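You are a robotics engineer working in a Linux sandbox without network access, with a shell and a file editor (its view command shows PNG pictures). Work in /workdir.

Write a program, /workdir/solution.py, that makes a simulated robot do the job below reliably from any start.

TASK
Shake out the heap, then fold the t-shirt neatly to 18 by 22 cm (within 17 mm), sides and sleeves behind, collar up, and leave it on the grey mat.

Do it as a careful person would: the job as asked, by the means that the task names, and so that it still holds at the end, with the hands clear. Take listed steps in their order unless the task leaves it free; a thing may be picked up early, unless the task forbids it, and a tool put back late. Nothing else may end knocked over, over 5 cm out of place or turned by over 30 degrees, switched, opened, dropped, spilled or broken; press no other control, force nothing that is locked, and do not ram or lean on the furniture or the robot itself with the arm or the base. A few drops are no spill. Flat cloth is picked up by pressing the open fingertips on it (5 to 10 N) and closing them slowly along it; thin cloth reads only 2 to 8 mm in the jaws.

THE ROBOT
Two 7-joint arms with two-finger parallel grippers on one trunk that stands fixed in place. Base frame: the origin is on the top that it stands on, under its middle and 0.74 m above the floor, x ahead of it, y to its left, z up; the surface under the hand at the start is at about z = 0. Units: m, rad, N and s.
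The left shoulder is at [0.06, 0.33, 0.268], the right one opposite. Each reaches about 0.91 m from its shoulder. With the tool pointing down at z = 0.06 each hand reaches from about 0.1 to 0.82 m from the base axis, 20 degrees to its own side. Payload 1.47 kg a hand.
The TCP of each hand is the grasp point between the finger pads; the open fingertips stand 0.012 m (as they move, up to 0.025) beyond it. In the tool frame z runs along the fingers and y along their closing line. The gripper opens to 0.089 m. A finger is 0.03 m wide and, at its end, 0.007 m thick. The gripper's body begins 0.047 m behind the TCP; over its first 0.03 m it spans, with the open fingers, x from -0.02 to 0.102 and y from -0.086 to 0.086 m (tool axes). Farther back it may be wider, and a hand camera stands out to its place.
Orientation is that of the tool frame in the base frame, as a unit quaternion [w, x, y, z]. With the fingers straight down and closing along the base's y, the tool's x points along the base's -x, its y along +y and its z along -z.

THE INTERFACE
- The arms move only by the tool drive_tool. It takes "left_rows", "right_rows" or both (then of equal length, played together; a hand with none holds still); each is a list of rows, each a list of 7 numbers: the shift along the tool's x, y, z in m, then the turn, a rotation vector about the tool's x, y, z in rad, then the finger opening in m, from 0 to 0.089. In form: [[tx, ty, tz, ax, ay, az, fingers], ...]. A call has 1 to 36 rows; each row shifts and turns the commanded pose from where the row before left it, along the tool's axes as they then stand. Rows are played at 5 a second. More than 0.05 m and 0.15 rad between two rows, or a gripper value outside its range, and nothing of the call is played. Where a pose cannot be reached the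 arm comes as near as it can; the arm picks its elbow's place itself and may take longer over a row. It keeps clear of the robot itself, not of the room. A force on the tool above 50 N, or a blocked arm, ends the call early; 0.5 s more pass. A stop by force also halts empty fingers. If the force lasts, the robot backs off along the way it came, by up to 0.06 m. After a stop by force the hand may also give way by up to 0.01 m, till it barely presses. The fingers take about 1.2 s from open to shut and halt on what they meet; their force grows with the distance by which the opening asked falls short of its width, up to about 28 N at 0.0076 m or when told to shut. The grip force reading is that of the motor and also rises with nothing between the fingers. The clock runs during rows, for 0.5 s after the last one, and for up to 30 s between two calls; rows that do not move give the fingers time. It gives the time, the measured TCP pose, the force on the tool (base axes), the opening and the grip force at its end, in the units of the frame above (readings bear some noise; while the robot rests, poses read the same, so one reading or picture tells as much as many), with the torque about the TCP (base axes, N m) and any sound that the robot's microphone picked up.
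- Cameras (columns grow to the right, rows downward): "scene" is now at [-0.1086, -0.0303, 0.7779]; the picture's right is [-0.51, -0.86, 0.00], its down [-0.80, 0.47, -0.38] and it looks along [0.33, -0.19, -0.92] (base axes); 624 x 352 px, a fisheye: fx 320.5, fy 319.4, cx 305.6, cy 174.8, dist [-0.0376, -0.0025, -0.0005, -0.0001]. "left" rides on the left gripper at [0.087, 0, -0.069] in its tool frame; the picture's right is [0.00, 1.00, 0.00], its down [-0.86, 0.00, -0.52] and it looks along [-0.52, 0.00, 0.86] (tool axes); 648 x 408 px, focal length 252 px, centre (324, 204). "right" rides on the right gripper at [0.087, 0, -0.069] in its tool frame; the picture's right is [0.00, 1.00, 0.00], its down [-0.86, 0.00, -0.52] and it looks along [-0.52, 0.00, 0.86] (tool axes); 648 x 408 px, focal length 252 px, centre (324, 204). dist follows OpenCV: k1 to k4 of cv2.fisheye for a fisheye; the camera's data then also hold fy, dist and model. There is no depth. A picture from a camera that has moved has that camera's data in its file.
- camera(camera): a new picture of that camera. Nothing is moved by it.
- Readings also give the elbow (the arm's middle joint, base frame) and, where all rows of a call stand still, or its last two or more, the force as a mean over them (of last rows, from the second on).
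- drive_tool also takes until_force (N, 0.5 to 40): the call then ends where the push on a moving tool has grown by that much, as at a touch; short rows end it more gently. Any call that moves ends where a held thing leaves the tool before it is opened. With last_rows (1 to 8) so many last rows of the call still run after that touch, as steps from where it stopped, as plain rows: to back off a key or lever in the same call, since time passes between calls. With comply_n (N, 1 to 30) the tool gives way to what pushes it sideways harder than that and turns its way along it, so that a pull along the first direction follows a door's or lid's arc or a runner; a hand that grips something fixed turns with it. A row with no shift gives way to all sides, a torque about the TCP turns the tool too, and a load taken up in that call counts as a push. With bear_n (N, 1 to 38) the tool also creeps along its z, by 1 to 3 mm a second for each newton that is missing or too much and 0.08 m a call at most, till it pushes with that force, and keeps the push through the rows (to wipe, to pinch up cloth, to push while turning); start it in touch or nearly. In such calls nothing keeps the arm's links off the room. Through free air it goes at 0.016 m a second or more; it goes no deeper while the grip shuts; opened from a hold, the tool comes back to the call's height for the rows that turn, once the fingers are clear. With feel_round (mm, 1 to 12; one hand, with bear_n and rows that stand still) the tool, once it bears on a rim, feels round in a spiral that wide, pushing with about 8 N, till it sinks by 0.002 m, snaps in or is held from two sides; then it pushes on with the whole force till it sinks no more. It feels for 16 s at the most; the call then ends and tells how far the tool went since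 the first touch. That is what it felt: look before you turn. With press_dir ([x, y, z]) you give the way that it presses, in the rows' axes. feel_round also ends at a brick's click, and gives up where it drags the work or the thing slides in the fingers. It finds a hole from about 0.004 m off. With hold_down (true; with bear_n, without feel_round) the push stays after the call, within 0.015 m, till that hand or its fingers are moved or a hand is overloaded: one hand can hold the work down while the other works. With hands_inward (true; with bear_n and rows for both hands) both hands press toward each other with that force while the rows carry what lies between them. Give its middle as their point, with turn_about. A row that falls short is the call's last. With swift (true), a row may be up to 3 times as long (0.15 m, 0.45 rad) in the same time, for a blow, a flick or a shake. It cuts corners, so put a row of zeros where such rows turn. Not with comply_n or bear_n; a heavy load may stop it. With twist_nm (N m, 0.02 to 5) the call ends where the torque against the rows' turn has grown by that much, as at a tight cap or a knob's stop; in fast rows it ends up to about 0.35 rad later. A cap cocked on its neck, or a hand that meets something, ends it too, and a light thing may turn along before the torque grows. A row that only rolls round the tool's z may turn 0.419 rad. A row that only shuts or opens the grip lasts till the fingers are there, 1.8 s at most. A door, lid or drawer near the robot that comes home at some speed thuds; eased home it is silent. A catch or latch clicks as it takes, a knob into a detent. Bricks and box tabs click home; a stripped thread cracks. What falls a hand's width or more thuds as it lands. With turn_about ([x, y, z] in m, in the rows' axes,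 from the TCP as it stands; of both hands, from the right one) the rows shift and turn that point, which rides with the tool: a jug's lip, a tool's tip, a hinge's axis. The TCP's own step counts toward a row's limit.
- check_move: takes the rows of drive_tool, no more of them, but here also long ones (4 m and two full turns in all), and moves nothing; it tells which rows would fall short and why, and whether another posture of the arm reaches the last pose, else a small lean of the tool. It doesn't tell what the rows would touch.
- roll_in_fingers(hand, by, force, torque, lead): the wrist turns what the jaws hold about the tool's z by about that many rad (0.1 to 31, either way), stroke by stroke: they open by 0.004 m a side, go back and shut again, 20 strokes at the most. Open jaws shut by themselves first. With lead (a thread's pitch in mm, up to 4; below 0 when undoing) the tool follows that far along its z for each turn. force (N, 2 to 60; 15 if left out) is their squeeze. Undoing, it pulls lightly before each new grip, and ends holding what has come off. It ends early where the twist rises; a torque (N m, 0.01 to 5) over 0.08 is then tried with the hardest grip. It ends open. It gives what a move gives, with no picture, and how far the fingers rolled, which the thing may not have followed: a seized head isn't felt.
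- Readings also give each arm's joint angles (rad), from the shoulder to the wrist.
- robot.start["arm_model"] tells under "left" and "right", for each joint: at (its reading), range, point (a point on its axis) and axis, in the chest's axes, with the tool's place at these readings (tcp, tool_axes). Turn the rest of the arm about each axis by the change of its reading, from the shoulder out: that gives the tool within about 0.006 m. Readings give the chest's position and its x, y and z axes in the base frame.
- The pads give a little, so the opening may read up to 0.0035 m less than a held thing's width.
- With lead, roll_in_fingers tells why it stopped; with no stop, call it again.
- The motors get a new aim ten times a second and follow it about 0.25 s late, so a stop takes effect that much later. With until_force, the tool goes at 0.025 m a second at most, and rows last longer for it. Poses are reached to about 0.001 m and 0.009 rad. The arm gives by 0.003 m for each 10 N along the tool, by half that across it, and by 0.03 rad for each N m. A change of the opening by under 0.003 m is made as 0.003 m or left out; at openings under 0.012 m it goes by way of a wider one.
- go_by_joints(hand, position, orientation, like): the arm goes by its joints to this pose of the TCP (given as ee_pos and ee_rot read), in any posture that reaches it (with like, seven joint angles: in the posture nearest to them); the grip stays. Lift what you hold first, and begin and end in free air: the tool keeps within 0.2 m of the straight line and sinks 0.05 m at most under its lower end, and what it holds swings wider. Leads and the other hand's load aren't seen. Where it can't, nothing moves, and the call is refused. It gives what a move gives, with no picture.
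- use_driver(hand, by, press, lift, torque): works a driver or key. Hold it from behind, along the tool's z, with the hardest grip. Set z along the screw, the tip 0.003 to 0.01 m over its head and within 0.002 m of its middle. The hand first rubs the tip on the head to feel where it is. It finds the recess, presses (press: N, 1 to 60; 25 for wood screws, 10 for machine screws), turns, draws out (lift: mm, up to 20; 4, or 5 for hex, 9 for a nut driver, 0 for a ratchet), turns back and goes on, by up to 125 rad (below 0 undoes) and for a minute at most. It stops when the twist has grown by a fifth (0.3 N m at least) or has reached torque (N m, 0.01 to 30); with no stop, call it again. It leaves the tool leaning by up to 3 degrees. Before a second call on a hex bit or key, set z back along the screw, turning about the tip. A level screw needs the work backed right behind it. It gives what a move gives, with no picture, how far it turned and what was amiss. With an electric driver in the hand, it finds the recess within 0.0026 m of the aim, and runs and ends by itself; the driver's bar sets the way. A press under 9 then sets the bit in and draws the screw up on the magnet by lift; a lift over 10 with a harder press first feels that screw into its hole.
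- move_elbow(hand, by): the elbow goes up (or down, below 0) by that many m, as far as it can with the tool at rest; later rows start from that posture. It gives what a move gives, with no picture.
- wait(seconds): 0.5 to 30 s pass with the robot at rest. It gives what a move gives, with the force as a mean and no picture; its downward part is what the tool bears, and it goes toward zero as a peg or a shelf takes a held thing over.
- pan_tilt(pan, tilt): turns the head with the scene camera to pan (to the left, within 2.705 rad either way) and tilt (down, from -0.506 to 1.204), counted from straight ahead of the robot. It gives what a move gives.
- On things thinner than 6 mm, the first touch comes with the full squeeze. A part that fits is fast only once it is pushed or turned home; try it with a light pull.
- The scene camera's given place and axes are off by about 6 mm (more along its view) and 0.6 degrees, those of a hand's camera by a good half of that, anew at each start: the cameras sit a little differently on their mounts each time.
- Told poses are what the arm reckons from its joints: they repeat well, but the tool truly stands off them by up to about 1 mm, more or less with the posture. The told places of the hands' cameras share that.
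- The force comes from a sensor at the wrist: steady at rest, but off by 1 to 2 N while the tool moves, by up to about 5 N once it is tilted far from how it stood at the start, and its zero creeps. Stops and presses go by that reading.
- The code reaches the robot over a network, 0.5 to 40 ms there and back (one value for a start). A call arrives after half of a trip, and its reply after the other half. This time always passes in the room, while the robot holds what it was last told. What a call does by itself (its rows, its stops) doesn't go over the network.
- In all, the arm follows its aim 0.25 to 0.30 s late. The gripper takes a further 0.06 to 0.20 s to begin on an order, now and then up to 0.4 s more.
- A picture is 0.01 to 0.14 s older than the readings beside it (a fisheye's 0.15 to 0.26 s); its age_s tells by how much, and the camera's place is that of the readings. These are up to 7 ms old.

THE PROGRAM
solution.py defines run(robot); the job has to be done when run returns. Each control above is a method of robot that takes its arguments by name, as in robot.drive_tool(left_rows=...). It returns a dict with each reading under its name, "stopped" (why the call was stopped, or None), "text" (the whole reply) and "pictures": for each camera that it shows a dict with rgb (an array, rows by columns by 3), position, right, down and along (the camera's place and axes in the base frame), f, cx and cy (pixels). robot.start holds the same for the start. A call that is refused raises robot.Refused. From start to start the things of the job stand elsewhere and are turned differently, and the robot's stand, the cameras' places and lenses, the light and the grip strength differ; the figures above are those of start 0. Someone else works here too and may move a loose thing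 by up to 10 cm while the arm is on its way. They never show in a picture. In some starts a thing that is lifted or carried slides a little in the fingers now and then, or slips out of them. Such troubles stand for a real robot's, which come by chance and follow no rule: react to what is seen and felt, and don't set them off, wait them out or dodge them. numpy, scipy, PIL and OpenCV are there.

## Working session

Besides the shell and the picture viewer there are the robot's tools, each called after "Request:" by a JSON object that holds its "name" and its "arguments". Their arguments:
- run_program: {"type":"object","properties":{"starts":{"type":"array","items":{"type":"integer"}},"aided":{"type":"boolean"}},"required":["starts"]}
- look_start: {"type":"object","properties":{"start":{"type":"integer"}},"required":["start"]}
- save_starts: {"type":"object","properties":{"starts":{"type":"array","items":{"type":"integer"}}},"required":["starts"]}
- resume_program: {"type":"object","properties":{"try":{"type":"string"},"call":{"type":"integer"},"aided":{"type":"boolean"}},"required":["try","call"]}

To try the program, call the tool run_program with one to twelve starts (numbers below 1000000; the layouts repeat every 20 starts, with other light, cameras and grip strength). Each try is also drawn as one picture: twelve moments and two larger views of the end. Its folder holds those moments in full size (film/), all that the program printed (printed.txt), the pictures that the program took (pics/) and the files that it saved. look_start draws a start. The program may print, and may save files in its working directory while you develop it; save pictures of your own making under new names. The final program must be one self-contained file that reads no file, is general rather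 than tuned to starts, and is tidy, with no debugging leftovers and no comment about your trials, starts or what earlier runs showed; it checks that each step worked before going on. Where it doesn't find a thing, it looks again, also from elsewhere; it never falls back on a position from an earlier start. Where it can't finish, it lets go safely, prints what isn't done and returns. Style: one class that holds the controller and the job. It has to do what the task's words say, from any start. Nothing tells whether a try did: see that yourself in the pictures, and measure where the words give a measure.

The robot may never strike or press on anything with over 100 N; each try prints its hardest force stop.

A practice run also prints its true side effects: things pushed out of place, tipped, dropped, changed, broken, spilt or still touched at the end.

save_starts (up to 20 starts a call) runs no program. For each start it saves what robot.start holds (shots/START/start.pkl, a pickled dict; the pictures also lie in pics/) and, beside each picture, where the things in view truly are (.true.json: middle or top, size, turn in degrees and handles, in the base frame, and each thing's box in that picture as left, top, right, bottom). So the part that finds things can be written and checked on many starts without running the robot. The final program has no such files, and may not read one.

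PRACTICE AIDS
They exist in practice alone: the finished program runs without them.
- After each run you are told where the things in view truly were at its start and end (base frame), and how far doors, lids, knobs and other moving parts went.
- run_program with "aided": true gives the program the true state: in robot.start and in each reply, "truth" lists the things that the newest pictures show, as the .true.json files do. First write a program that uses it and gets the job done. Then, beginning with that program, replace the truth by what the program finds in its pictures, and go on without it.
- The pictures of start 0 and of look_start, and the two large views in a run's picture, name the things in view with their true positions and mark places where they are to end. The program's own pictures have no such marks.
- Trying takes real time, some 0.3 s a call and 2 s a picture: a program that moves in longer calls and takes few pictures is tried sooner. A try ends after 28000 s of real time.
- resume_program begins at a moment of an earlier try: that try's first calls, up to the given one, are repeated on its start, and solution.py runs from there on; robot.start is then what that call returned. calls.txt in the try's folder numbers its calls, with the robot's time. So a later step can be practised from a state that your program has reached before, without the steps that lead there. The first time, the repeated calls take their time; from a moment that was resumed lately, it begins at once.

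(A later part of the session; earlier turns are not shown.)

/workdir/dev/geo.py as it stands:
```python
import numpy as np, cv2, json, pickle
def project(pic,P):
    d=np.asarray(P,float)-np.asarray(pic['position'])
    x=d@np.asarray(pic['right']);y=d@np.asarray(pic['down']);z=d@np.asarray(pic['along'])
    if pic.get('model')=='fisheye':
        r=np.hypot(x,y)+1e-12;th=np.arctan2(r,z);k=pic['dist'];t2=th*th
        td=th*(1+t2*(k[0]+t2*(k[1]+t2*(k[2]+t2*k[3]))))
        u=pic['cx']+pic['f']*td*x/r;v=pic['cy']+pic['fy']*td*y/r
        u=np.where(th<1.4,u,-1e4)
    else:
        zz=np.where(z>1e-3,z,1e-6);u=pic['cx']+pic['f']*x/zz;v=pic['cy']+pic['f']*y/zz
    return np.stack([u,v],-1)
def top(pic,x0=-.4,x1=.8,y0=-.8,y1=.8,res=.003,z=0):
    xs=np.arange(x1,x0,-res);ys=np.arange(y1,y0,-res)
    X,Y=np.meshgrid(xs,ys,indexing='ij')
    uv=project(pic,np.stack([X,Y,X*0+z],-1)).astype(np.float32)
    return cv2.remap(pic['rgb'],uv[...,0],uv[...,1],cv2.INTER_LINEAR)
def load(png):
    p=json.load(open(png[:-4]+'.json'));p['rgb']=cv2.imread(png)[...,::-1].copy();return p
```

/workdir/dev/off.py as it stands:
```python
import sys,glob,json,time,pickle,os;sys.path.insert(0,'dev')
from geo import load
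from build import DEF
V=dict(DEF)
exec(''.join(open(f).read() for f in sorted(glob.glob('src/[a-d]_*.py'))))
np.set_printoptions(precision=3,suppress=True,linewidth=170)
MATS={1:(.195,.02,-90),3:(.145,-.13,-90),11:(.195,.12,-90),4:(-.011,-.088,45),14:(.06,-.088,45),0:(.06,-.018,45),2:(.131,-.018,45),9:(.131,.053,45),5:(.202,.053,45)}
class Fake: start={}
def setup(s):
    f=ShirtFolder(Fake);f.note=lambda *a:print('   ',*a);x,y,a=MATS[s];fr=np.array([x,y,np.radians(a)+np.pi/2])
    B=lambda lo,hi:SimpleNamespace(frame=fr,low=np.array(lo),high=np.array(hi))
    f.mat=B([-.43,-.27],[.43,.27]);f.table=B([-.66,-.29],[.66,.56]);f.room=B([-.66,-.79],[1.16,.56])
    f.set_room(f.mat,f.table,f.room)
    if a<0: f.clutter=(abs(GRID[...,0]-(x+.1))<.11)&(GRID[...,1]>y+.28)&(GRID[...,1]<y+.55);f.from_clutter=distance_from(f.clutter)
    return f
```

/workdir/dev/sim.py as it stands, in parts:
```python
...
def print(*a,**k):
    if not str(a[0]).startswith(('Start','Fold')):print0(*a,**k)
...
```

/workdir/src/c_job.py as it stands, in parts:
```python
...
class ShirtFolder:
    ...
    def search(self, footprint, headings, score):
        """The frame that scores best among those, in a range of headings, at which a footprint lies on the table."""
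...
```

```bash
cd /workdir && cat > dev/lg.py <<'E'
import sys,re,glob
import numpy as np
def show(run,kinds,w=170):
    print('==',run)
    for l in open(f'runs/{run}/log.txt'):
        p=l.split()
        if len(p)>3 and (p[3] in kinds or 'all' in kinds):
            l=re.sub(r' r\d+ p\d+','',l.strip());l=l.replace('array','').replace('np.float64','');l=re.sub(r'\s+',' ',l)
            if p[3]=='look':
                m=re.search(r"'(?:lies_open|open)': ([\d.]+)",l);z=re.search(r"'top_z': ([\d.]+)",l);l=l.split('TRUTH')[0]+(f' open {m[1]}' if m else '')+(f' z {z[1]}' if z else '')
            if p[3] in('tip','ends','shoulders') and 'all' not in kinds:l=' '.join(l.split()[:2])+' '+l.split('}')[-1]
            print(l[:w])
if __name__=='__main__':
    kinds=sys.argv[1].split(',')
    for r in sys.argv[2:]:
        for d in sorted(glob.glob('runs/'+r.replace('_','_start'))):show(d[5:],kinds)
E
cat > dev/seq.py <<'E'
import sys,re,glob,numpy as np
for d in sorted(glob.glob(f'runs/{sys.argv[1]}_start*'),key=lambda d:int(d.split('start')[1])):
    out=[];up=''
    for l in open(d+'/log.txt'):
        p=l.split()
        if len(p)<4:continue
        k=p[3];t=float(p[0][1:]) if p[0][0]=='t' and p[0][1].isdigit() else 0
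        if k=='whole':err=float(p[-2]);out.append('[%d%s%s'%(t,'U' if p[-1]=='True' else '',' w%.0f'%(err*1e4) if err<.009 else ''))
        elif k=='yoke':out[-1]+=' y%.0f'%(float(p[-1])*1e4)
        elif k=='spread':v=[float(x) for x in re.findall(r'-?\d+\.\d*',l.split('spread')[1])];out[-1]+=' c%.0f,%.0f s%.0f,%.0f'%tuple(1000*np.array(v[:4]))
        elif k in('tip','ends','shoulders'):out[-1]+=']' if out[-1][0]=='[' else '';out.append(k[:2]+'%d'%np.degrees((float(re.findall(r'-?\d+\.\d*',l.split('}')[1])[2])+np.pi*(1+(k=='shoulders')))%(2*np.pi)-np.pi))
        elif k=='side':out.append('SIDE'+p[4])
        elif k=='half':out.append('HALF')
        elif k=='drags':out.append('DRAG')
        elif k=='refit':out.append('r%.0f'%(1e4*float(re.search(r'\] ([\d.]+)',l)[1])))
        elif k=='final':out.append('FINAL(%d: %s)'%(t,' '.join(p[4:])))
        elif k=='setback':out.append('!(%s)'%' '.join(p[4:])[:45])
        elif k=='EXC':out.append('EXC')
    print(d.split('start')[1],':',' '.join(out))
E
python3 dev/seq.py 016; grep -m1 look runs/016_start2/log.txt | cut -c300-700
```

```text
0 : [20 y78] ti57 [47 y43] en-8 [82U y38] ti56 [119 y49] en-7 [157 y39] en-8 [191 y41] sh55 !(the left hand fell short) [257 y65] en-7 [288 y21] sh55 !(the left hand fell short) [354 w30 c24,15 s205,208 SIDE1 r37 DRAG r50 SIDE-1
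1 : [18 y76] ti47 [48U y51] en4 [88U w83 y17] ti39 [119U y58] en4 [158U w83 y56] en3 [196U y61] en3 [229U y64] en2 [264 y43] sh14 !(stopped in row 3 (right hand): the held thing) [298 y86] ti39 [328 y53] ti44 [357 y47] ti42 [391 y46] ti37
2 : [21 y78] ti-144 [48 y48] en-15 [85U y65] en-14 [122 w87 y27] sh49 [177 w15 c14,17 s221,244 SIDE1 r45 DRAG r41 SIDE-1 r31 HALF FINAL(276: 0.1824 0.2094 0.9508 938 0.0513) [276U y76] ti-144 [307 y51] ti-147 [335U y37] en-15 [370U y65] en-21
3 : [19 y75] ti63 [64U y38] en14 [111 y70] en13 [148 y44] en14 [186 y69] en14 [227 y72] ti67 [261U y44] en14 [305 y69] en14 [341 y77] ti67 [371 y35] en14
4 : [19 y77] ti61 [55 y47] en-7 [87U y37] ti61 [125 y67] en-7 [160 y47] en-7 [209 y42] sh56 !(the left hand fell short) [275 w57 c-1,23 s200,222] sh56 !(the left hand holds no cloth) [305 w58 c1,25 s199,220] en-7 [336 y24] sh56 !(the left hand fell short) [399 w35 c23,14 s239,198] en-7
5 : [20 y74] ti-143 [47 y43] en-14 [86U y70] en-15 [131 y23] sh47 !(stopped in row 16 (right hand): the held thin) [173 y86] ti45 [205 y37] en-15 [240 y64] en-14 [278 y32] sh49 !(the right hand holds no cloth) [316 y30] sh49 !(stopped in row 3 (left hand): the arm was blo) [354 y35] en-20 [388 w86 y16] sh49
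7 : [18 y75] ti44 [50 y38] en5 [85U y48] en3 [121U y18] ti38 [152 y56] en2 [192 w86 y14] sh11 [230 w31 c25,15 s206,248 SIDE1 r48 SIDE-1 r34 HALF FINAL(319: 0.1825 0.2143 0.9369 843 0.0700) [319U y75] ti38 [347 y60] ti-135 [379 y65] ti-133
9 : [24 y77] ti51 [56U y50] en-8 [93U y61] en-8 [136U w84 y22] ti54 [175 y54] en-8 [213 y25] sh52 !(the left hand fell short) [285 w47 c28,13 s223,219] sh53 !(the left hand fell short) [350 w50 c26,9 s217,231 SIDE1 r41 DRAG r30 SIDE-1
11 : [18 y76] ti44 [50 y54] en-1 [86 y65] en-1 [120 y74] en-2 [162 y66] en-2 [193 y44] sh10 [233 y51] en-2 [274 w87 y40] en-2 [307 w85 y18] sh10 [348 w45 c24,16 s203,245] sh9 [386 w60 c22,13 s186,247] en-3
12 : [19 y74] ti41 [47 y49] en0 [89 y43] en-1 [130 y64] en0 [163 w89 y69] en-1 !(stopped in row 5 (right hand): the held thing) [192 y60] sh-15 !(the left hand holds no cloth) [216 y55] en0 [247 y71] en0 [282 w89 y69] en0 [316 y69] en-1 [355 w83 y16] sh-15 [389 w21 c19,22 s210,219 SIDE-1
14 : [19 y73] ti-148 [46 y34] en-12 [88U y69] en-11 [134 y35] sh51 !(the left hand fell short) [204 w68 c22,10 s222,185] en-11 [243 y61] en-11 [280 y51] en-14 [327 y31] sh51 !(the left hand fell short) [390 w37 c21,13 s229,243 SIDE1
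19 : [18 y75] ti44 [49 y34] en2 [85U y43] en2 [115U w82 y15] ti39 [146U y45] en1 [184U y60] en2 [216 y49] en2 [255 y17] sh2 [299 w31 c22,18 s240,244 SIDE-1 r42 SIDE1 r35 HALF !(the right hand holds no cloth) r33 HALF !(the right hand holds no cloth)
.43, 0.001]], 'lies_open': 0.21, 'neck': [0.444, 0.441, 0.005]}
```

```bash
cd /workdir && cat dev/lk.py dev/looks.py dev/sn.py; ls runs/016_start2/pics | head -20
```

```text
# one row per run: every look, seen from above, centred on the shirt
exec(open('dev/off.py').read())
import re
def crop(p,c,half=.33,res=.003,z=.005):
    n=int(2*half/res);g=np.stack(np.mgrid[0:n,0:n],-1)*-res+c+half
    return cv2.remap(p['rgb'],project(p,np.dstack([g,g[...,0]*0+z])),None,1)[...,::-1].copy()
if __name__=='__main__':
  res=float(sys.argv[1]);rows=[]
  for r in sys.argv[2:]:
    L=open(r+'/log.txt').read().split('\n');ims=[]
    for i,l in enumerate(L):
        m=re.match(r't(\S+) r\d+ p(\d+) look \[(.*?)\] (\S+) (\d+)',l)
        if not m:continue
        F=sorted(f for f in glob.glob(r+'/pics/*.png') if '/000_' not in f);p=load(F[int(m[2])-1])
        c=np.array(m[3].split(),float);im=crop(p,c,.31,res)
        act=''
        for l2 in L[i+1:]:
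            w=l2.split()
            if len(w)<4:continue
            if w[3]=='look':break
            if w[3]=='yoke':act+='y%.1f '%(float(w[-1])*1e3)
            if w[3] in('tip','ends','shoulders','setback','side','half'):act+=w[3][:4]+' '
            if w[3] in('tip','ends','carry'):
                for q in re.findall(r"'(?:left|right)': array\(\[\[?(.*?)\]",l2):
                    q=np.array(q.split(','),float);cv2.circle(im,tuple(np.int32((c+.31-q[:2])/res)[::-1].tolist()),4,(0,0,255),1)
        cv2.putText(im,'%s t%d'%(r.split('start')[1],float(m[1])),(3,14),0,.5,(0,255,0),1);cv2.putText(im,act,(3,im.shape[0]-5),0,.45,(255,255,255),1);ims.append(im)
    rows.append(ims)
  n=max(map(len,rows));cv2.imwrite('pics/s.png',np.vstack([np.hstack(r+[r[0]*0]*(n-len(r))) for r in rows]))
import sys,glob,cv2,numpy as np,os
sys.path.insert(0,'dev')
from geo import *
rows=[]
for r in sys.argv[2:]:
    F=[f for f in sorted(glob.glob(r+'/pics/*.png')) if 'scene' not in f and '/000_' not in f]
    ims=[]
    for f in F:
        p=load(f)
        if p['position'][2]<.4:continue
        im=top(p,.12,.68,-.42,.3,.0015)[...,::-1].copy();cv2.putText(im,r[9:]+' '+os.path.basename(f)[:-4],(5,20),0,.6,(0,255,0),2);ims.append(im)
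    ims=(ims+[ims[0]*0]*4)[:4];rows.append(np.hstack(ims))
cv2.imwrite(sys.argv[1],np.vstack(rows))
# snaps:  sn.py cols width run:name[:tmin-tmax] ...
import sys,glob,re,cv2,numpy as np
cols,w=int(sys.argv[1]),int(sys.argv[2]);ims=[]
for a in sys.argv[3:]:
    a=a.split(':');r='runs/'+a[0].replace('_','_start');lo,hi=map(float,a[2].split('-')) if len(a)>2 else (0,1e9)
    F=sorted(f for f in glob.glob(r+'/pics/*.png') if '/000_' not in f);last=0
    for l in open(r+'/log.txt'):
        m=re.match(r't(\S+) r\d+ p(\d+) (\S+) ?(\S*)',l)
        if not m:continue
        n=int(m[2])
        if (m[3]=='snap' and m[4] in a[1].split(',') or m[3] in a[1].split(',')) and lo<=float(m[1])<=hi:
            for f in F[last if m[3]=='snap' else n-1:n]:
                im=cv2.imread(f)
                if 'scene' in f: im=im[:220,140:490]
                im=cv2.resize(im,(w,int(w*.63)),interpolation=cv2.INTER_AREA if w<im.shape[1] else cv2.INTER_CUBIC)
                cv2.putText(im,'%s t%d %s %s'%(a[0],float(m[1]),m[4],f[-9:-4]),(3,14),0,.5,(0,255,0),1);ims.append(im)
        last=n
while len(ims)%cols:ims.append(ims[0]*0)
cv2.imwrite('pics/s.png',np.vstack([np.hstack(ims[j:j+cols]) for j in range(0,len(ims),cols)]));print(len(ims))
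000_left.json
000_left.png
000_right.json
000_right.png
000_scene.json
000_scene.png
005_scene.json
005_scene.png
007_scene.json
007_scene.png
009_scene.json
009_scene.png
012_left.json
012_left.png
016_left.json
016_left.png
019_left.json
019_left.png
033_left.json
033_left.png
```

```bash
cd /workdir && python3 dev/lk.py .0034 runs/016_start{1,3,11,12,19,7}
```

```text
(no output)
```

View /workdir/pics/s.png

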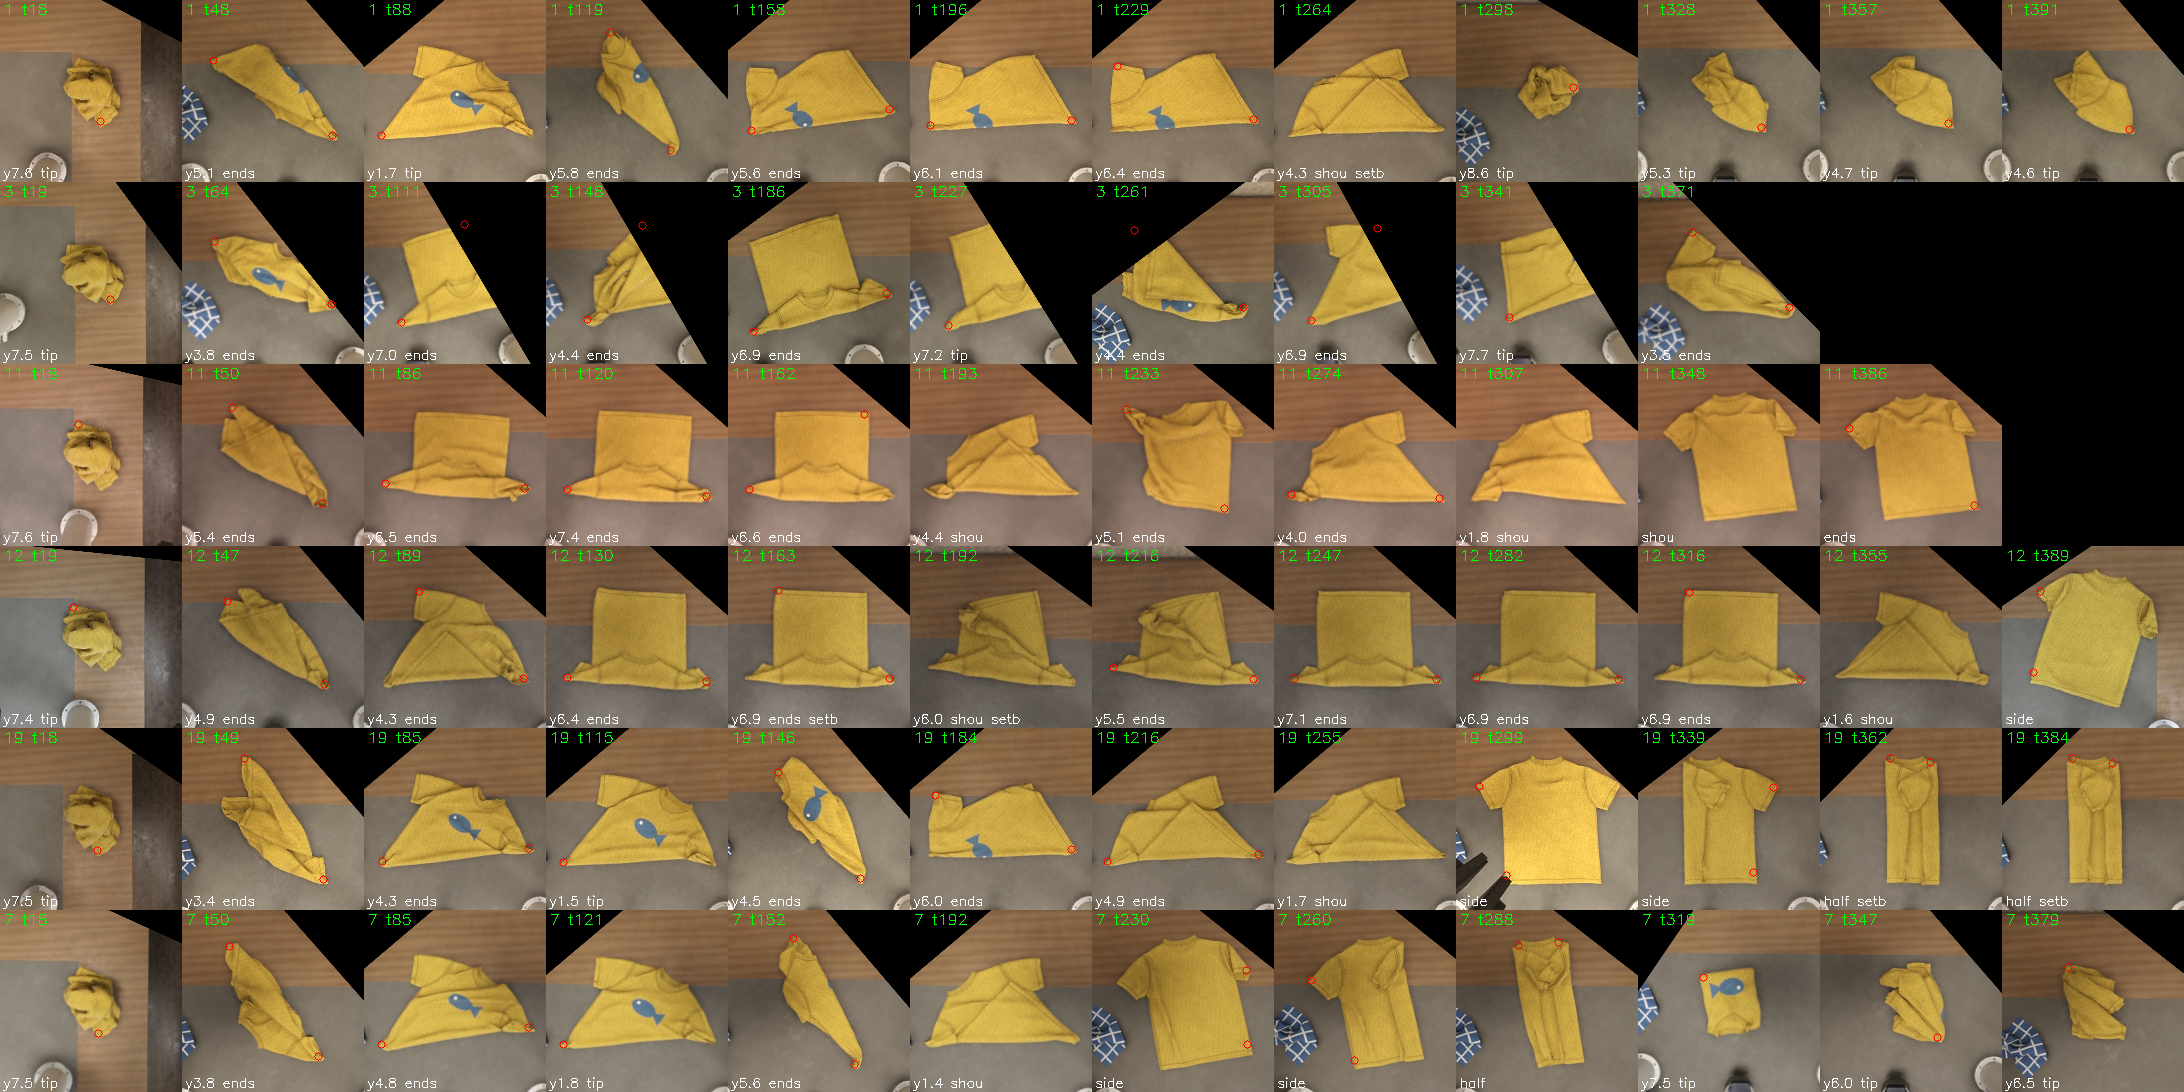

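```bash
cd /workdir && python3 dev/lk.py .0034 runs/016_start{0,2,4,5,9,14}; python3 - <<'E'
import re
for r,lo,hi in (('4',209,250),('5',131,160),('5',278,345)):
    print('==',r)
    for l in open(f'runs/016_start{r}/log.txt'):
        t=float(l.split()[0][1:])
        if lo<=t<=hi: print(re.sub(r'\s+',' ',l.split('TRUTH')[0].replace('array',''))[:240])
E
```

```text
== 4
t209.8 r1709 p22 look [0.307 0.209] 0.0958 0 True 
t209.8 r1709 p22 whole [0.325 0.012 1.81 ] 0.0096 False 
t209.8 r1709 p22 yoke [0.04 0.1 0.656] 0.0042 
t209.8 r1711 p22 plan shoulders [0.401 0.295 4.125] -0.0332 0.0042 -0.0185 
t209.8 r1713 p22 plan shoulders [0.537 0.097 2.82 ] -0.0709 0.0056 -0.0606 
t209.8 r1715 p22 plan shoulders [0.399 0.294 4.132] -0.0339 0.0040 -0.0178 
t209.8 r1716 p22 plan shoulders [0.551 0.1 3.013] -0.1046 0.0067 -0.0946 
t209.8 r1716 p22 shoulders {'left': ([ 0.254, 0.442, 0.028, -0.915, 0. , 0. ]), 'right': ([0.433, 0.226, 0.028, 2.227, 0. , 0. ])} [0.401 0.295 4.125] -0.0332 
t209.8 r1716 p22 travel 0.0555 0.0180 
t221.5 r1732 p23 hover left [-0.002 -0.006] 0.0204 0.0643 
t221.5 r1733 p24 hover right [-0.002 -0.006] 0.0043 0.0453 
t231.9 r1879 p24 held [('l', 0.0036, ([0.253, 0.436, 0.029]), [-0.1, -1.3, 5.7]), ('r', 0.0024, ([0.431, 0.221, 0.028]), [0.1, 0.2, 6.9])] 
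t243.4 r1996 p24 held [('l', 0.0036, ([0.189, 0.231, 0.51 ]), [0.1, -0.1, 0.0]), ('r', 0.0024, ([0.423, 0.074, 0.512]), [-0.1, 0.3, -0.3])] 
t243.4 r1996 p24 stretch 0.2802 0.1941 
t246.8 r2030 p24 held [('l', 0.0036, ([0.194, 0.227, 0.509]), [0.2, -0.1, 0.1]), ('r', 0.0024, ([0.417, 0.079, 0.51 ]), [0.1, 0.3, -0.8])] 
t246.8 r2032 p25 snap hang 
== 5
t131.9 r1280 p15 look [0.326 0.137] 0.0920 0 True 
t131.9 r1280 p15 whole [0.124 0.304 5.373] 0.0090 False 
t131.9 r1280 p15 yoke [0.118 0.299 5.372] 0.0023 
t131.9 r1283 p15 plan shoulders [0.559 0.154 2.965] -0.0134 0.0194 -0.0072 
t131.9 r1286 p15 plan shoulders [0.449 0.265 3.979] -0.0104 0.0166 -0.0033 
t131.9 r1289 p15 plan shoulders [ 0.467 -0.066 2.18 ] -0.0561 0.0052 -0.0456 
t131.9 r1292 p15 plan shoulders [ 0.478 -0.057 2.188] -0.0586 0.0049 -0.0476 
t131.9 r1292 p15 shoulders {'left': ([ 0.467, 0.078, 0.028, -2.482, 0. , -0. ]), 'right': ([ 0.247, -0.096, 0.028, 0.659, 0. , -0. ])} [0.449 0.265 3.979] -0.0104 
t131.9 r1292 p15 travel 0.0460 0.0180 
t148.5 r1311 p16 hover left [-0.002 0.002] 0.0043 0.0323 
t148.5 r1312 p17 hover right [ 0. -0.002] 0.0032 0.0258 
t153.6 r1364 p17 held [('l', 0.0025, ([0.467, 0.079, 0.028]), [-0.6, 0.0, 6.6]), ('r', 0.0011, ([ 0.249, -0.097, 0.027]), [-1.0, 0.8, 5.1])] 
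t157.4 r1408 p17 setback stopped in row 16 (right hand): the held thing left the tool; the commanded pose is now the measured one 
== 5
t278.0 r2393 p28 look [0.302 0.143] 0.0773 0 True 
t278.0 r2393 p28 whole [ 0.049 -0.012 0.64 ] 0.0100 False 
t278.0 r2393 p28 yoke [ 0.05 -0.015 0.649] 0.0032 
t278.0 r2396 p28 plan shoulders [0.444 0.264 4.002] -0.0106 0.0152 -0.0032 
t278.0 r2398 p28 plan shoulders [0.444 0.264 3.998] -0.0106 0.0152 -0.0032 
t278.0 r2401 p28 plan shoulders [0.554 0.15 2.972] -0.0143 0.0156 -0.0070 
t278.0 r2403 p28 plan shoulders [0.561 0.171 3.029] -0.0157 0.0113 -0.0071 
t278.0 r2403 p28 shoulders {'left': ([ 0.267, 0.325, 0.028, -0.922, 0. , 0. ]), 'right': ([0.443, 0.107, 0.028, 2.219, 0. , 0. ])} [0.444 0.264 4.002] -0.0106 
t278.0 r2403 p28 travel 0.0152 0.0132 
t291.9 r2418 p29 hover left [-0.008 0.012] 0.0656 0.1799 
t291.9 r2419 p30 hover right [0.004 0. ] 0.0032 0.0410 
t301.9 r2546 p30 held [('l', 0.0083, ([0.261, 0.337, 0.029]), [-0.5, -0.5, 6.2]), ('r', 0.0, ([0.449, 0.109, 0.026]), [-1.2, -1.1, 6.4])] 
t301.9 r2546 p30 setback the right hand holds no cloth 
t305.1 r2577 p30 travel 0.0158 0.0108 
t312.0 r2593 p30 travel 0.0497 0.0180 
t316.9 r2601 p31 look [0.307 0.148] 0.0781 0 True 
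t316.9 r2601 p31 whole [ 0.323 -0.039 1.799] 0.0094 False 
t316.9 r2601 p31 yoke [ 0.061 -0.023 0.684] 0.0030 
t316.9 r2604 p31 plan shoulders [0.44 0.264 4.012] -0.0105 0.0153 -0.0031 
t316.9 r2607 p31 plan shoulders [0.439 0.263 4.011] -0.0104 0.0145 -0.0028 
t316.9 r2609 p31 plan shoulders [0.55 0.139 2.948] -0.0143 0.0156 -0.0070 
t316.9 r2612 p31 plan shoulders [0.561 0.171 3.03 ] -0.0155 0.0115 -0.0069 
t316.9 r2612 p31 shoulders {'left': ([ 0.266, 0.324, 0.028, -0.887, 0. , 0. ]), 'right': ([ 0.449, 0.112, 0.028, -0.887, 0. , 0. ])} [0.439 0.263 4.011] -0.0104 
t316.9 r2612 p31 travel 0.0151 0.0131 
t332.8 r2627 p32 hover left [-0.006 0.012] 0.0392 0.0986 
t332.8 r2628 p33 hover right [-0.006 0.004] 0.0022 0.0529 
t338.4 r2692 p33 held [('l', 0.0065, ([0.261, 0.337, 0.029]), [-0.2, -0.4, 5.5]), ('r', 0.0025, ([0.443, 0.118, 0.027]), [-1.0, -0.6, 5.5])] 
t340.2 r2719 p33 setback stopped in row 3 (left hand): the arm was blocked (forearm on something outside); the commanded pose is now the measured one 
t343.5 r2750 p33 travel 0.0170 0.0144 
```

View /workdir/pics/s.png

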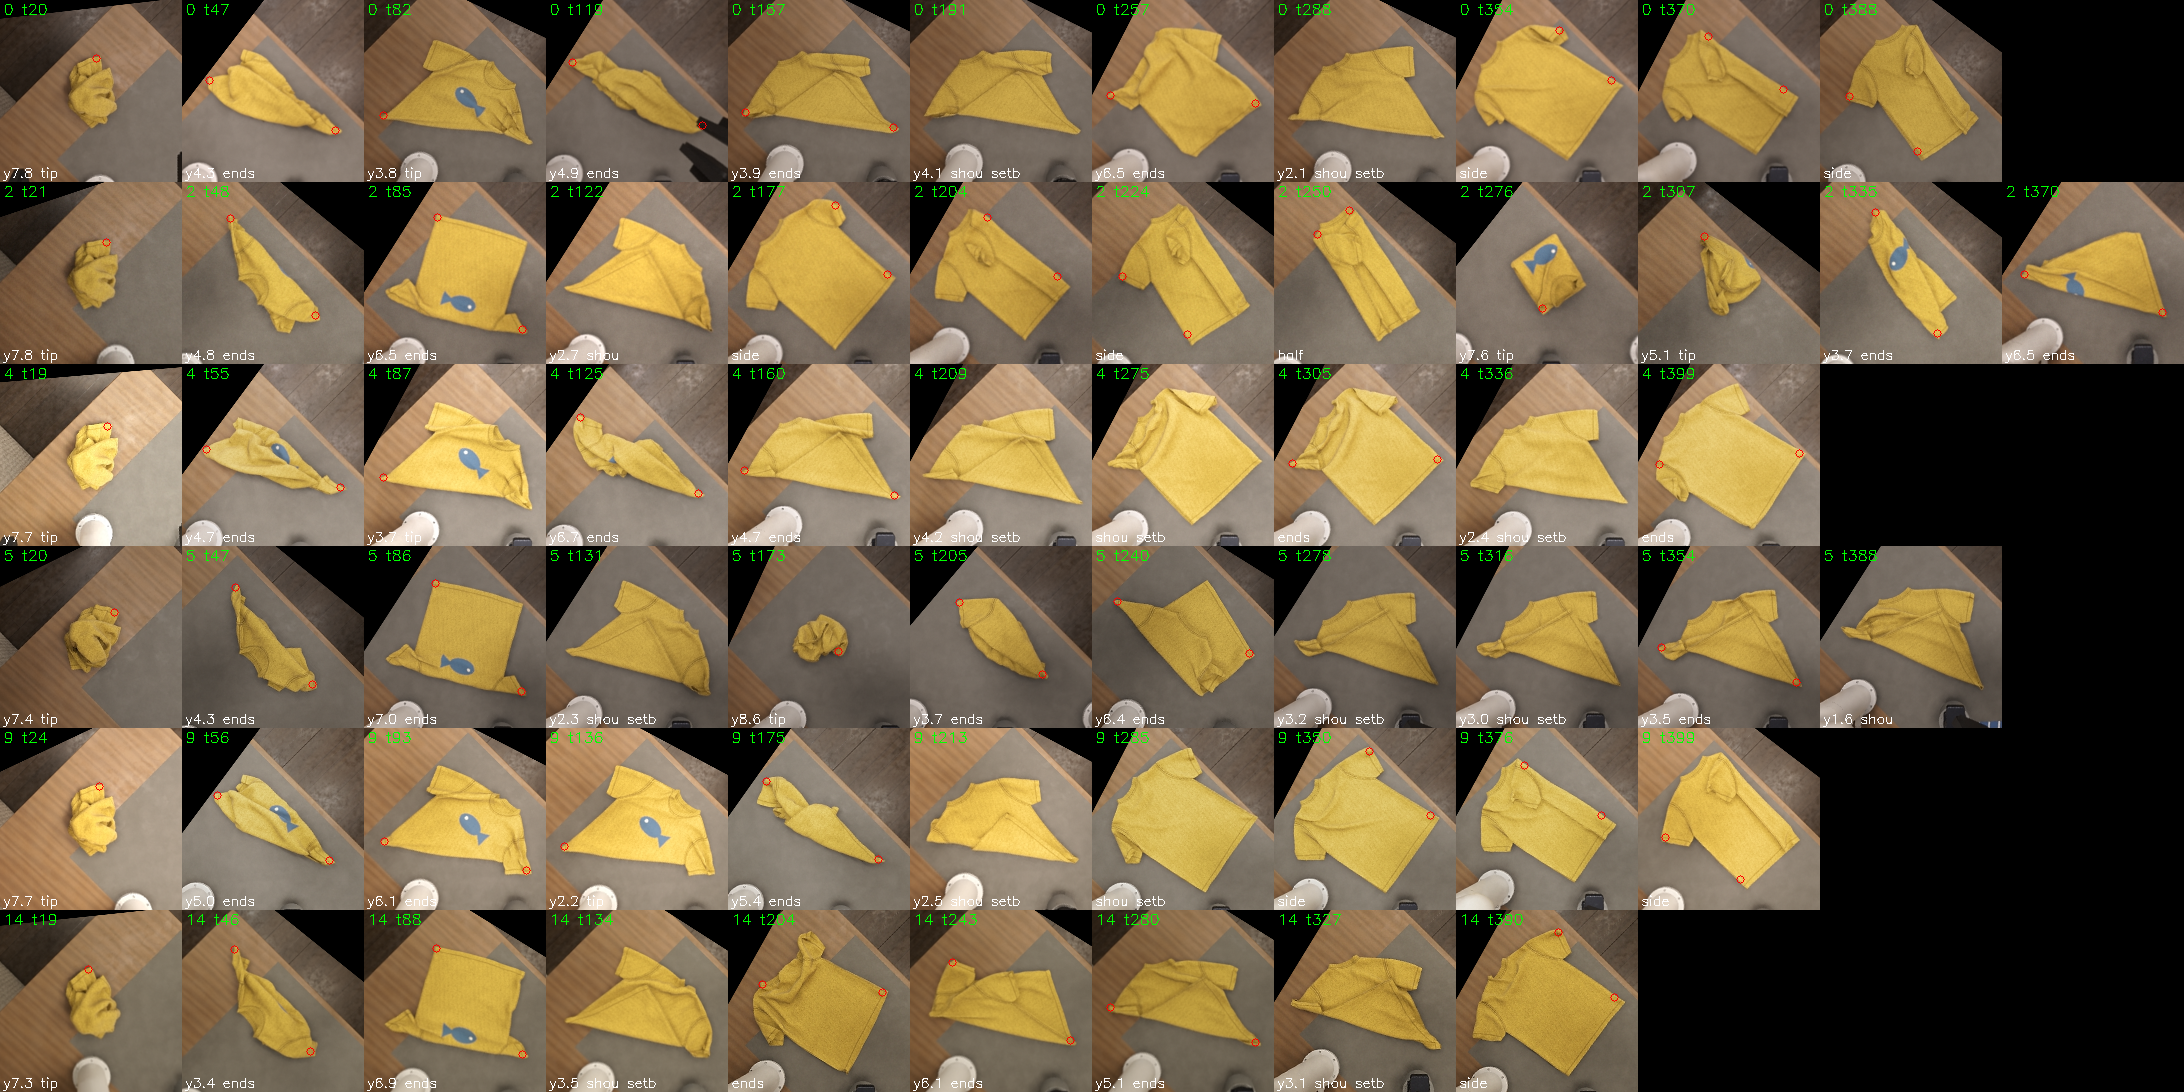

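```bash
cd /workdir && python3 - <<'E'
import re
for r,lo,hi in (('4',246,276),('5',338,356),('9',213,286)):
    print('==',r)
    for l in open(f'runs/016_start{r}/log.txt'):
        t=float(l.split()[0][1:])
        if lo<=t<=hi and ' plan ' not in l: print(re.sub(r'\s+',' ',l.split('TRUTH')[0].replace('array',''))[:240])
    print([l.strip() for l in open(f'runs/016_start{r}/calls.txt') if lo<=float(l.split()[1])<=hi and 'camera' not in l])
E
grep -m1 ' map ' runs/016_start5/log.txt; cat dev/kin.py | head -60
```

```text
== 4
t246.8 r2030 p24 held [('l', 0.0036, ([0.194, 0.227, 0.509]), [0.2, -0.1, 0.1]), ('r', 0.0024, ([0.417, 0.079, 0.51 ]), [0.1, 0.3, -0.8])] 
t246.8 r2032 p25 snap hang 
t256.1 r2130 p25 held [('l', 0.0036, ([0.289, 0.369, 0.032]), [-0.6, -0.4, 2.6]), ('r', 0.0024, ([0.512, 0.221, 0.032]), [0.0, -0.2, 0.1])] 
t258.1 r2149 p25 setback the left hand fell short 
t262.7 r2178 p25 travel 0.0477 0.0180 
t270.8 r2189 p25 travel 0.1194 0.0180 
t275.6 r2199 p26 look [0.308 0.151] 0.1255 0 True 
t275.6 r2199 p26 whole [0.179 0.006 0.767] 0.0057 False 
t275.6 r2199 p26 spread [-0.001 0.023] [0.2 0.222] 0.3860 
t275.6 r2205 p26 shoulders {'left': ([ 0.354, 0.37 , 0.028, -0.804, 0. , 0. ]), 'right': ([ 0.548, 0.168, 0.028, -0.804, 0. , 0. ])} [0.399 0.296 4.132] -0.0342 
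t275.6 r2205 p26 travel 0.0461 0.0180 
['115 246.8 s drive_tool', '117 248.6 s drive_tool', '118 250.2 s go_by_joints', '119 252.7 s drive_tool', '120 253.8 s go_by_joints', '121 256.1 s drive_tool', '122 257.1 s drive_tool', '123 258.1 s drive_tool', '124 260.2 s drive_tool', '125 261.4 s drive_tool', '126 262.7 s go_by_joints', '127 265.6 s drive_tool', '128 268.5 s drive_tool', '129 269.4 s go_by_joints', '130 270.8 s go_by_joints', '131 272.6 s drive_tool', '132 274.3 s drive_tool', '133 275.6 s go_by_joints']
== 5
t338.4 r2692 p33 held [('l', 0.0065, ([0.261, 0.337, 0.029]), [-0.2, -0.4, 5.5]), ('r', 0.0025, ([0.443, 0.118, 0.027]), [-1.0, -0.6, 5.5])] 
t340.2 r2719 p33 setback stopped in row 3 (left hand): the arm was blocked (forearm on something outside); the commanded pose is now the measured one 
t343.5 r2750 p33 travel 0.0170 0.0144 
t349.1 r2756 p33 travel 0.0528 0.0180 
t354.1 r2766 p34 look [0.318 0.152] 0.0785 0 True 
t354.1 r2767 p34 whole [ 0.062 -0.005 0.634] 0.0103 False 
t354.1 r2767 p34 yoke [ 0.067 -0.01 0.651] 0.0035 
t354.1 r2767 p34 ends {'left': ([0.282, 0.381, 0.028, 1.321, 0. , 0. ]), 'right': ([ 0.165, -0.078, 0.028, 1.321, 0. , 0. ])} [ 0.203 0.142 -0.364] 0.0291 
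t354.1 r2767 p34 travel 0.0187 0.0180 
['155 338.4 s drive_tool', '156 340.2 s drive_tool', '157 341.2 s drive_tool', '158 342.4 s drive_tool', '159 343.5 s go_by_joints', '160 345.5 s drive_tool', '161 347.3 s drive_tool', '162 348.1 s go_by_joints', '163 349.1 s go_by_joints', '164 351.0 s drive_tool', '165 352.8 s drive_tool', '166 354.1 s go_by_joints']
== 9
t213.9 r1716 p22 look [0.307 0.203] 0.0842 0 True 
t213.9 r1716 p22 whole [0.064 0.075 0.69 ] 0.0091 False 
t213.9 r1716 p22 yoke [0.049 0.095 0.624] 0.0025 
t213.9 r1727 p22 shoulders {'left': ([ 0.289, 0.44 , 0.028, -0.947, 0. , 0. ]), 'right': ([0.447, 0.208, 0.028, 2.194, 0. , 0. ])} [0.418 0.291 4.066] -0.0220 
t213.9 r1727 p22 travel 0.0451 0.0180 
t232.2 r1748 p23 hover left [-0.006 -0.002] 0.0129 0.0527 
t232.2 r1749 p24 hover right [-0.002 0.002] 0.0032 0.0162 
t242.3 r1868 p24 held [('l', 0.002, ([0.282, 0.437, 0.029]), [-0.2, -1.2, 6.2]), ('r', 0.0023, ([0.445, 0.213, 0.027]), [-0.7, 0.2, 5.7])] 
t251.1 r1953 p24 held [('l', 0.0017, ([0.203, 0.238, 0.51 ]), [0.3, -0.2, 0.5]), ('r', 0.0023, ([0.427, 0.07 , 0.51 ]), [-0.5, 0.2, 0.0])] 
t251.1 r1953 p24 stretch 0.2801 0.4398 
t254.7 r1983 p24 held [('l', 0.0017, ([0.208, 0.235, 0.509]), [0.1, -0.4, 1.0]), ('r', 0.0023, ([0.421, 0.074, 0.51 ]), [-0.9, 0.6, 0.0])] 
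t254.7 r1985 p25 snap hang 
t267.3 r2107 p25 held [('l', 0.0017, ([0.31 , 0.371, 0.031]), [0.0, -0.7, 0.9]), ('r', 0.0023, ([0.525, 0.209, 0.031]), [-0.9, 0.1, 0.6])] 
t269.8 r2133 p25 setback the left hand fell short 
t273.7 r2149 p25 travel 0.0477 0.0180 
t281.0 r2159 p25 travel 0.1210 0.0180 
t285.7 r2167 p26 look [0.341 0.12 ] 0.1354 0 True 
t285.7 r2167 p26 whole [ 0.218 -0.038 0.967] 0.0047 False 
t285.7 r2167 p26 spread [0.028 0.013] [0.223 0.219] 0.4120 
t285.7 r2167 p26 margins {1: -0.01, -1: -0.045, 0: -0.051} 
t285.7 r2178 p26 shoulders {'left': ([ 0.325, 0.365, 0.028, -0.603, 0. , 0. ]), 'right': ([ 0.548, 0.194, 0.028, -0.603, 0. , 0. ])} [0.416 0.288 4.071] -0.0225 
t285.7 r2178 p26 travel 0.0473 0.0180 
['111 213.9 s drive_tool', '113 227.8 s drive_tool', '114 231.1 s drive_tool', '115 232.2 s go_by_joints', '118 234.2 s drive_tool', '119 242.3 s drive_tool', '120 244.8 s drive_tool', '121 246.9 s drive_tool', '122 248.2 s go_by_joints', '123 251.1 s drive_tool', '124 252.5 s drive_tool', '125 254.7 s drive_tool', '127 256.6 s drive_tool', '128 258.7 s go_by_joints', '129 261.0 s drive_tool', '130 262.1 s go_by_joints', '131 264.2 s drive_tool', '132 265.2 s go_by_joints', '133 267.3 s drive_tool', '134 269.0 s drive_tool', '135 269.8 s drive_tool', '136 271.2 s drive_tool', '137 272.4 s drive_tool', '138 273.7 s go_by_joints', '139 276.5 s drive_tool', '140 279.2 s drive_tool', '141 280.1 s go_by_joints', '142 281.0 s go_by_joints', '143 282.7 s drive_tool', '144 284.4 s drive_tool', '145 285.7 s go_by_joints']
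t16.3 r30 p4 map namespace(frame=array([0.18 , 0.   , 0.794]), low=array([-0.302, -0.382]), high=array([0.258, 0.502])) namespace(frame=array([0.18 , 0.   , 0.794]), low=array([-0.582, -0.608]), high=array([0.274, 0.738])) namespace(frame=array([0.18 , 0.   , 0.794]), low=array([-0.582, -0.608]), high=array([0.774, 1.238])) [0.502 0.546]
import numpy as np
from scipy.spatial.transform import Rotation as Rot
class Arm:
    def __init__(s,m,chest):
        s.at=np.array(m['at']);s.rng=np.array(m['range']);s.pt=np.array(m['point'])+chest;s.ax=np.array(m['axis'])
        s.ax/=np.linalg.norm(s.ax,axis=1)[:,None];s.tcp=np.array(m['tcp'])+chest;s.R=np.array(m['tool_axes']).T
    def fk(s,q):
        R=np.eye(3);t=np.zeros(3);P=[];A=[]
        Rs=Rot.from_rotvec(s.ax*(q-s.at)[:,None]).as_matrix()
        for i in range(7):
            P.append(R@s.pt[i]+t);A.append(R@s.ax[i])
            t=t+R@(s.pt[i]-Rs[i]@s.pt[i]);R=R@Rs[i]
        return R@s.tcp+t,R@s.R,np.array(P),np.array(A)
    def ik(s,p,R,q0,pref=None,it=60):
        q=np.array(q0,float)
        for k in range(it):
            a,Ra,P,A=s.fk(q)
            e=np.r_[p-a,.3*Rot.from_matrix(R@Ra.T).as_rotvec()]
            if np.linalg.norm(e)<1e-3 and (pref is None or k>it//2):break
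            J=np.vstack([np.cross(A,a-P).T,.3*A.T]);Ji=J.T@np.linalg.inv(J@J.T+1e-3*np.eye(6))
            d=Ji@e
            if pref is not None and k<it//2:
                g=np.zeros(7);g[2]=-.5*q[2];d+=(np.eye(7)-np.linalg.pinv(J)@J)@g
            d*=min(1,.4/(np.abs(d).max()+1e-9));q=np.clip(q+d,s.rng[:,0]+.03,s.rng[:,1]-.03)
        return q,np.linalg.norm(e)
```

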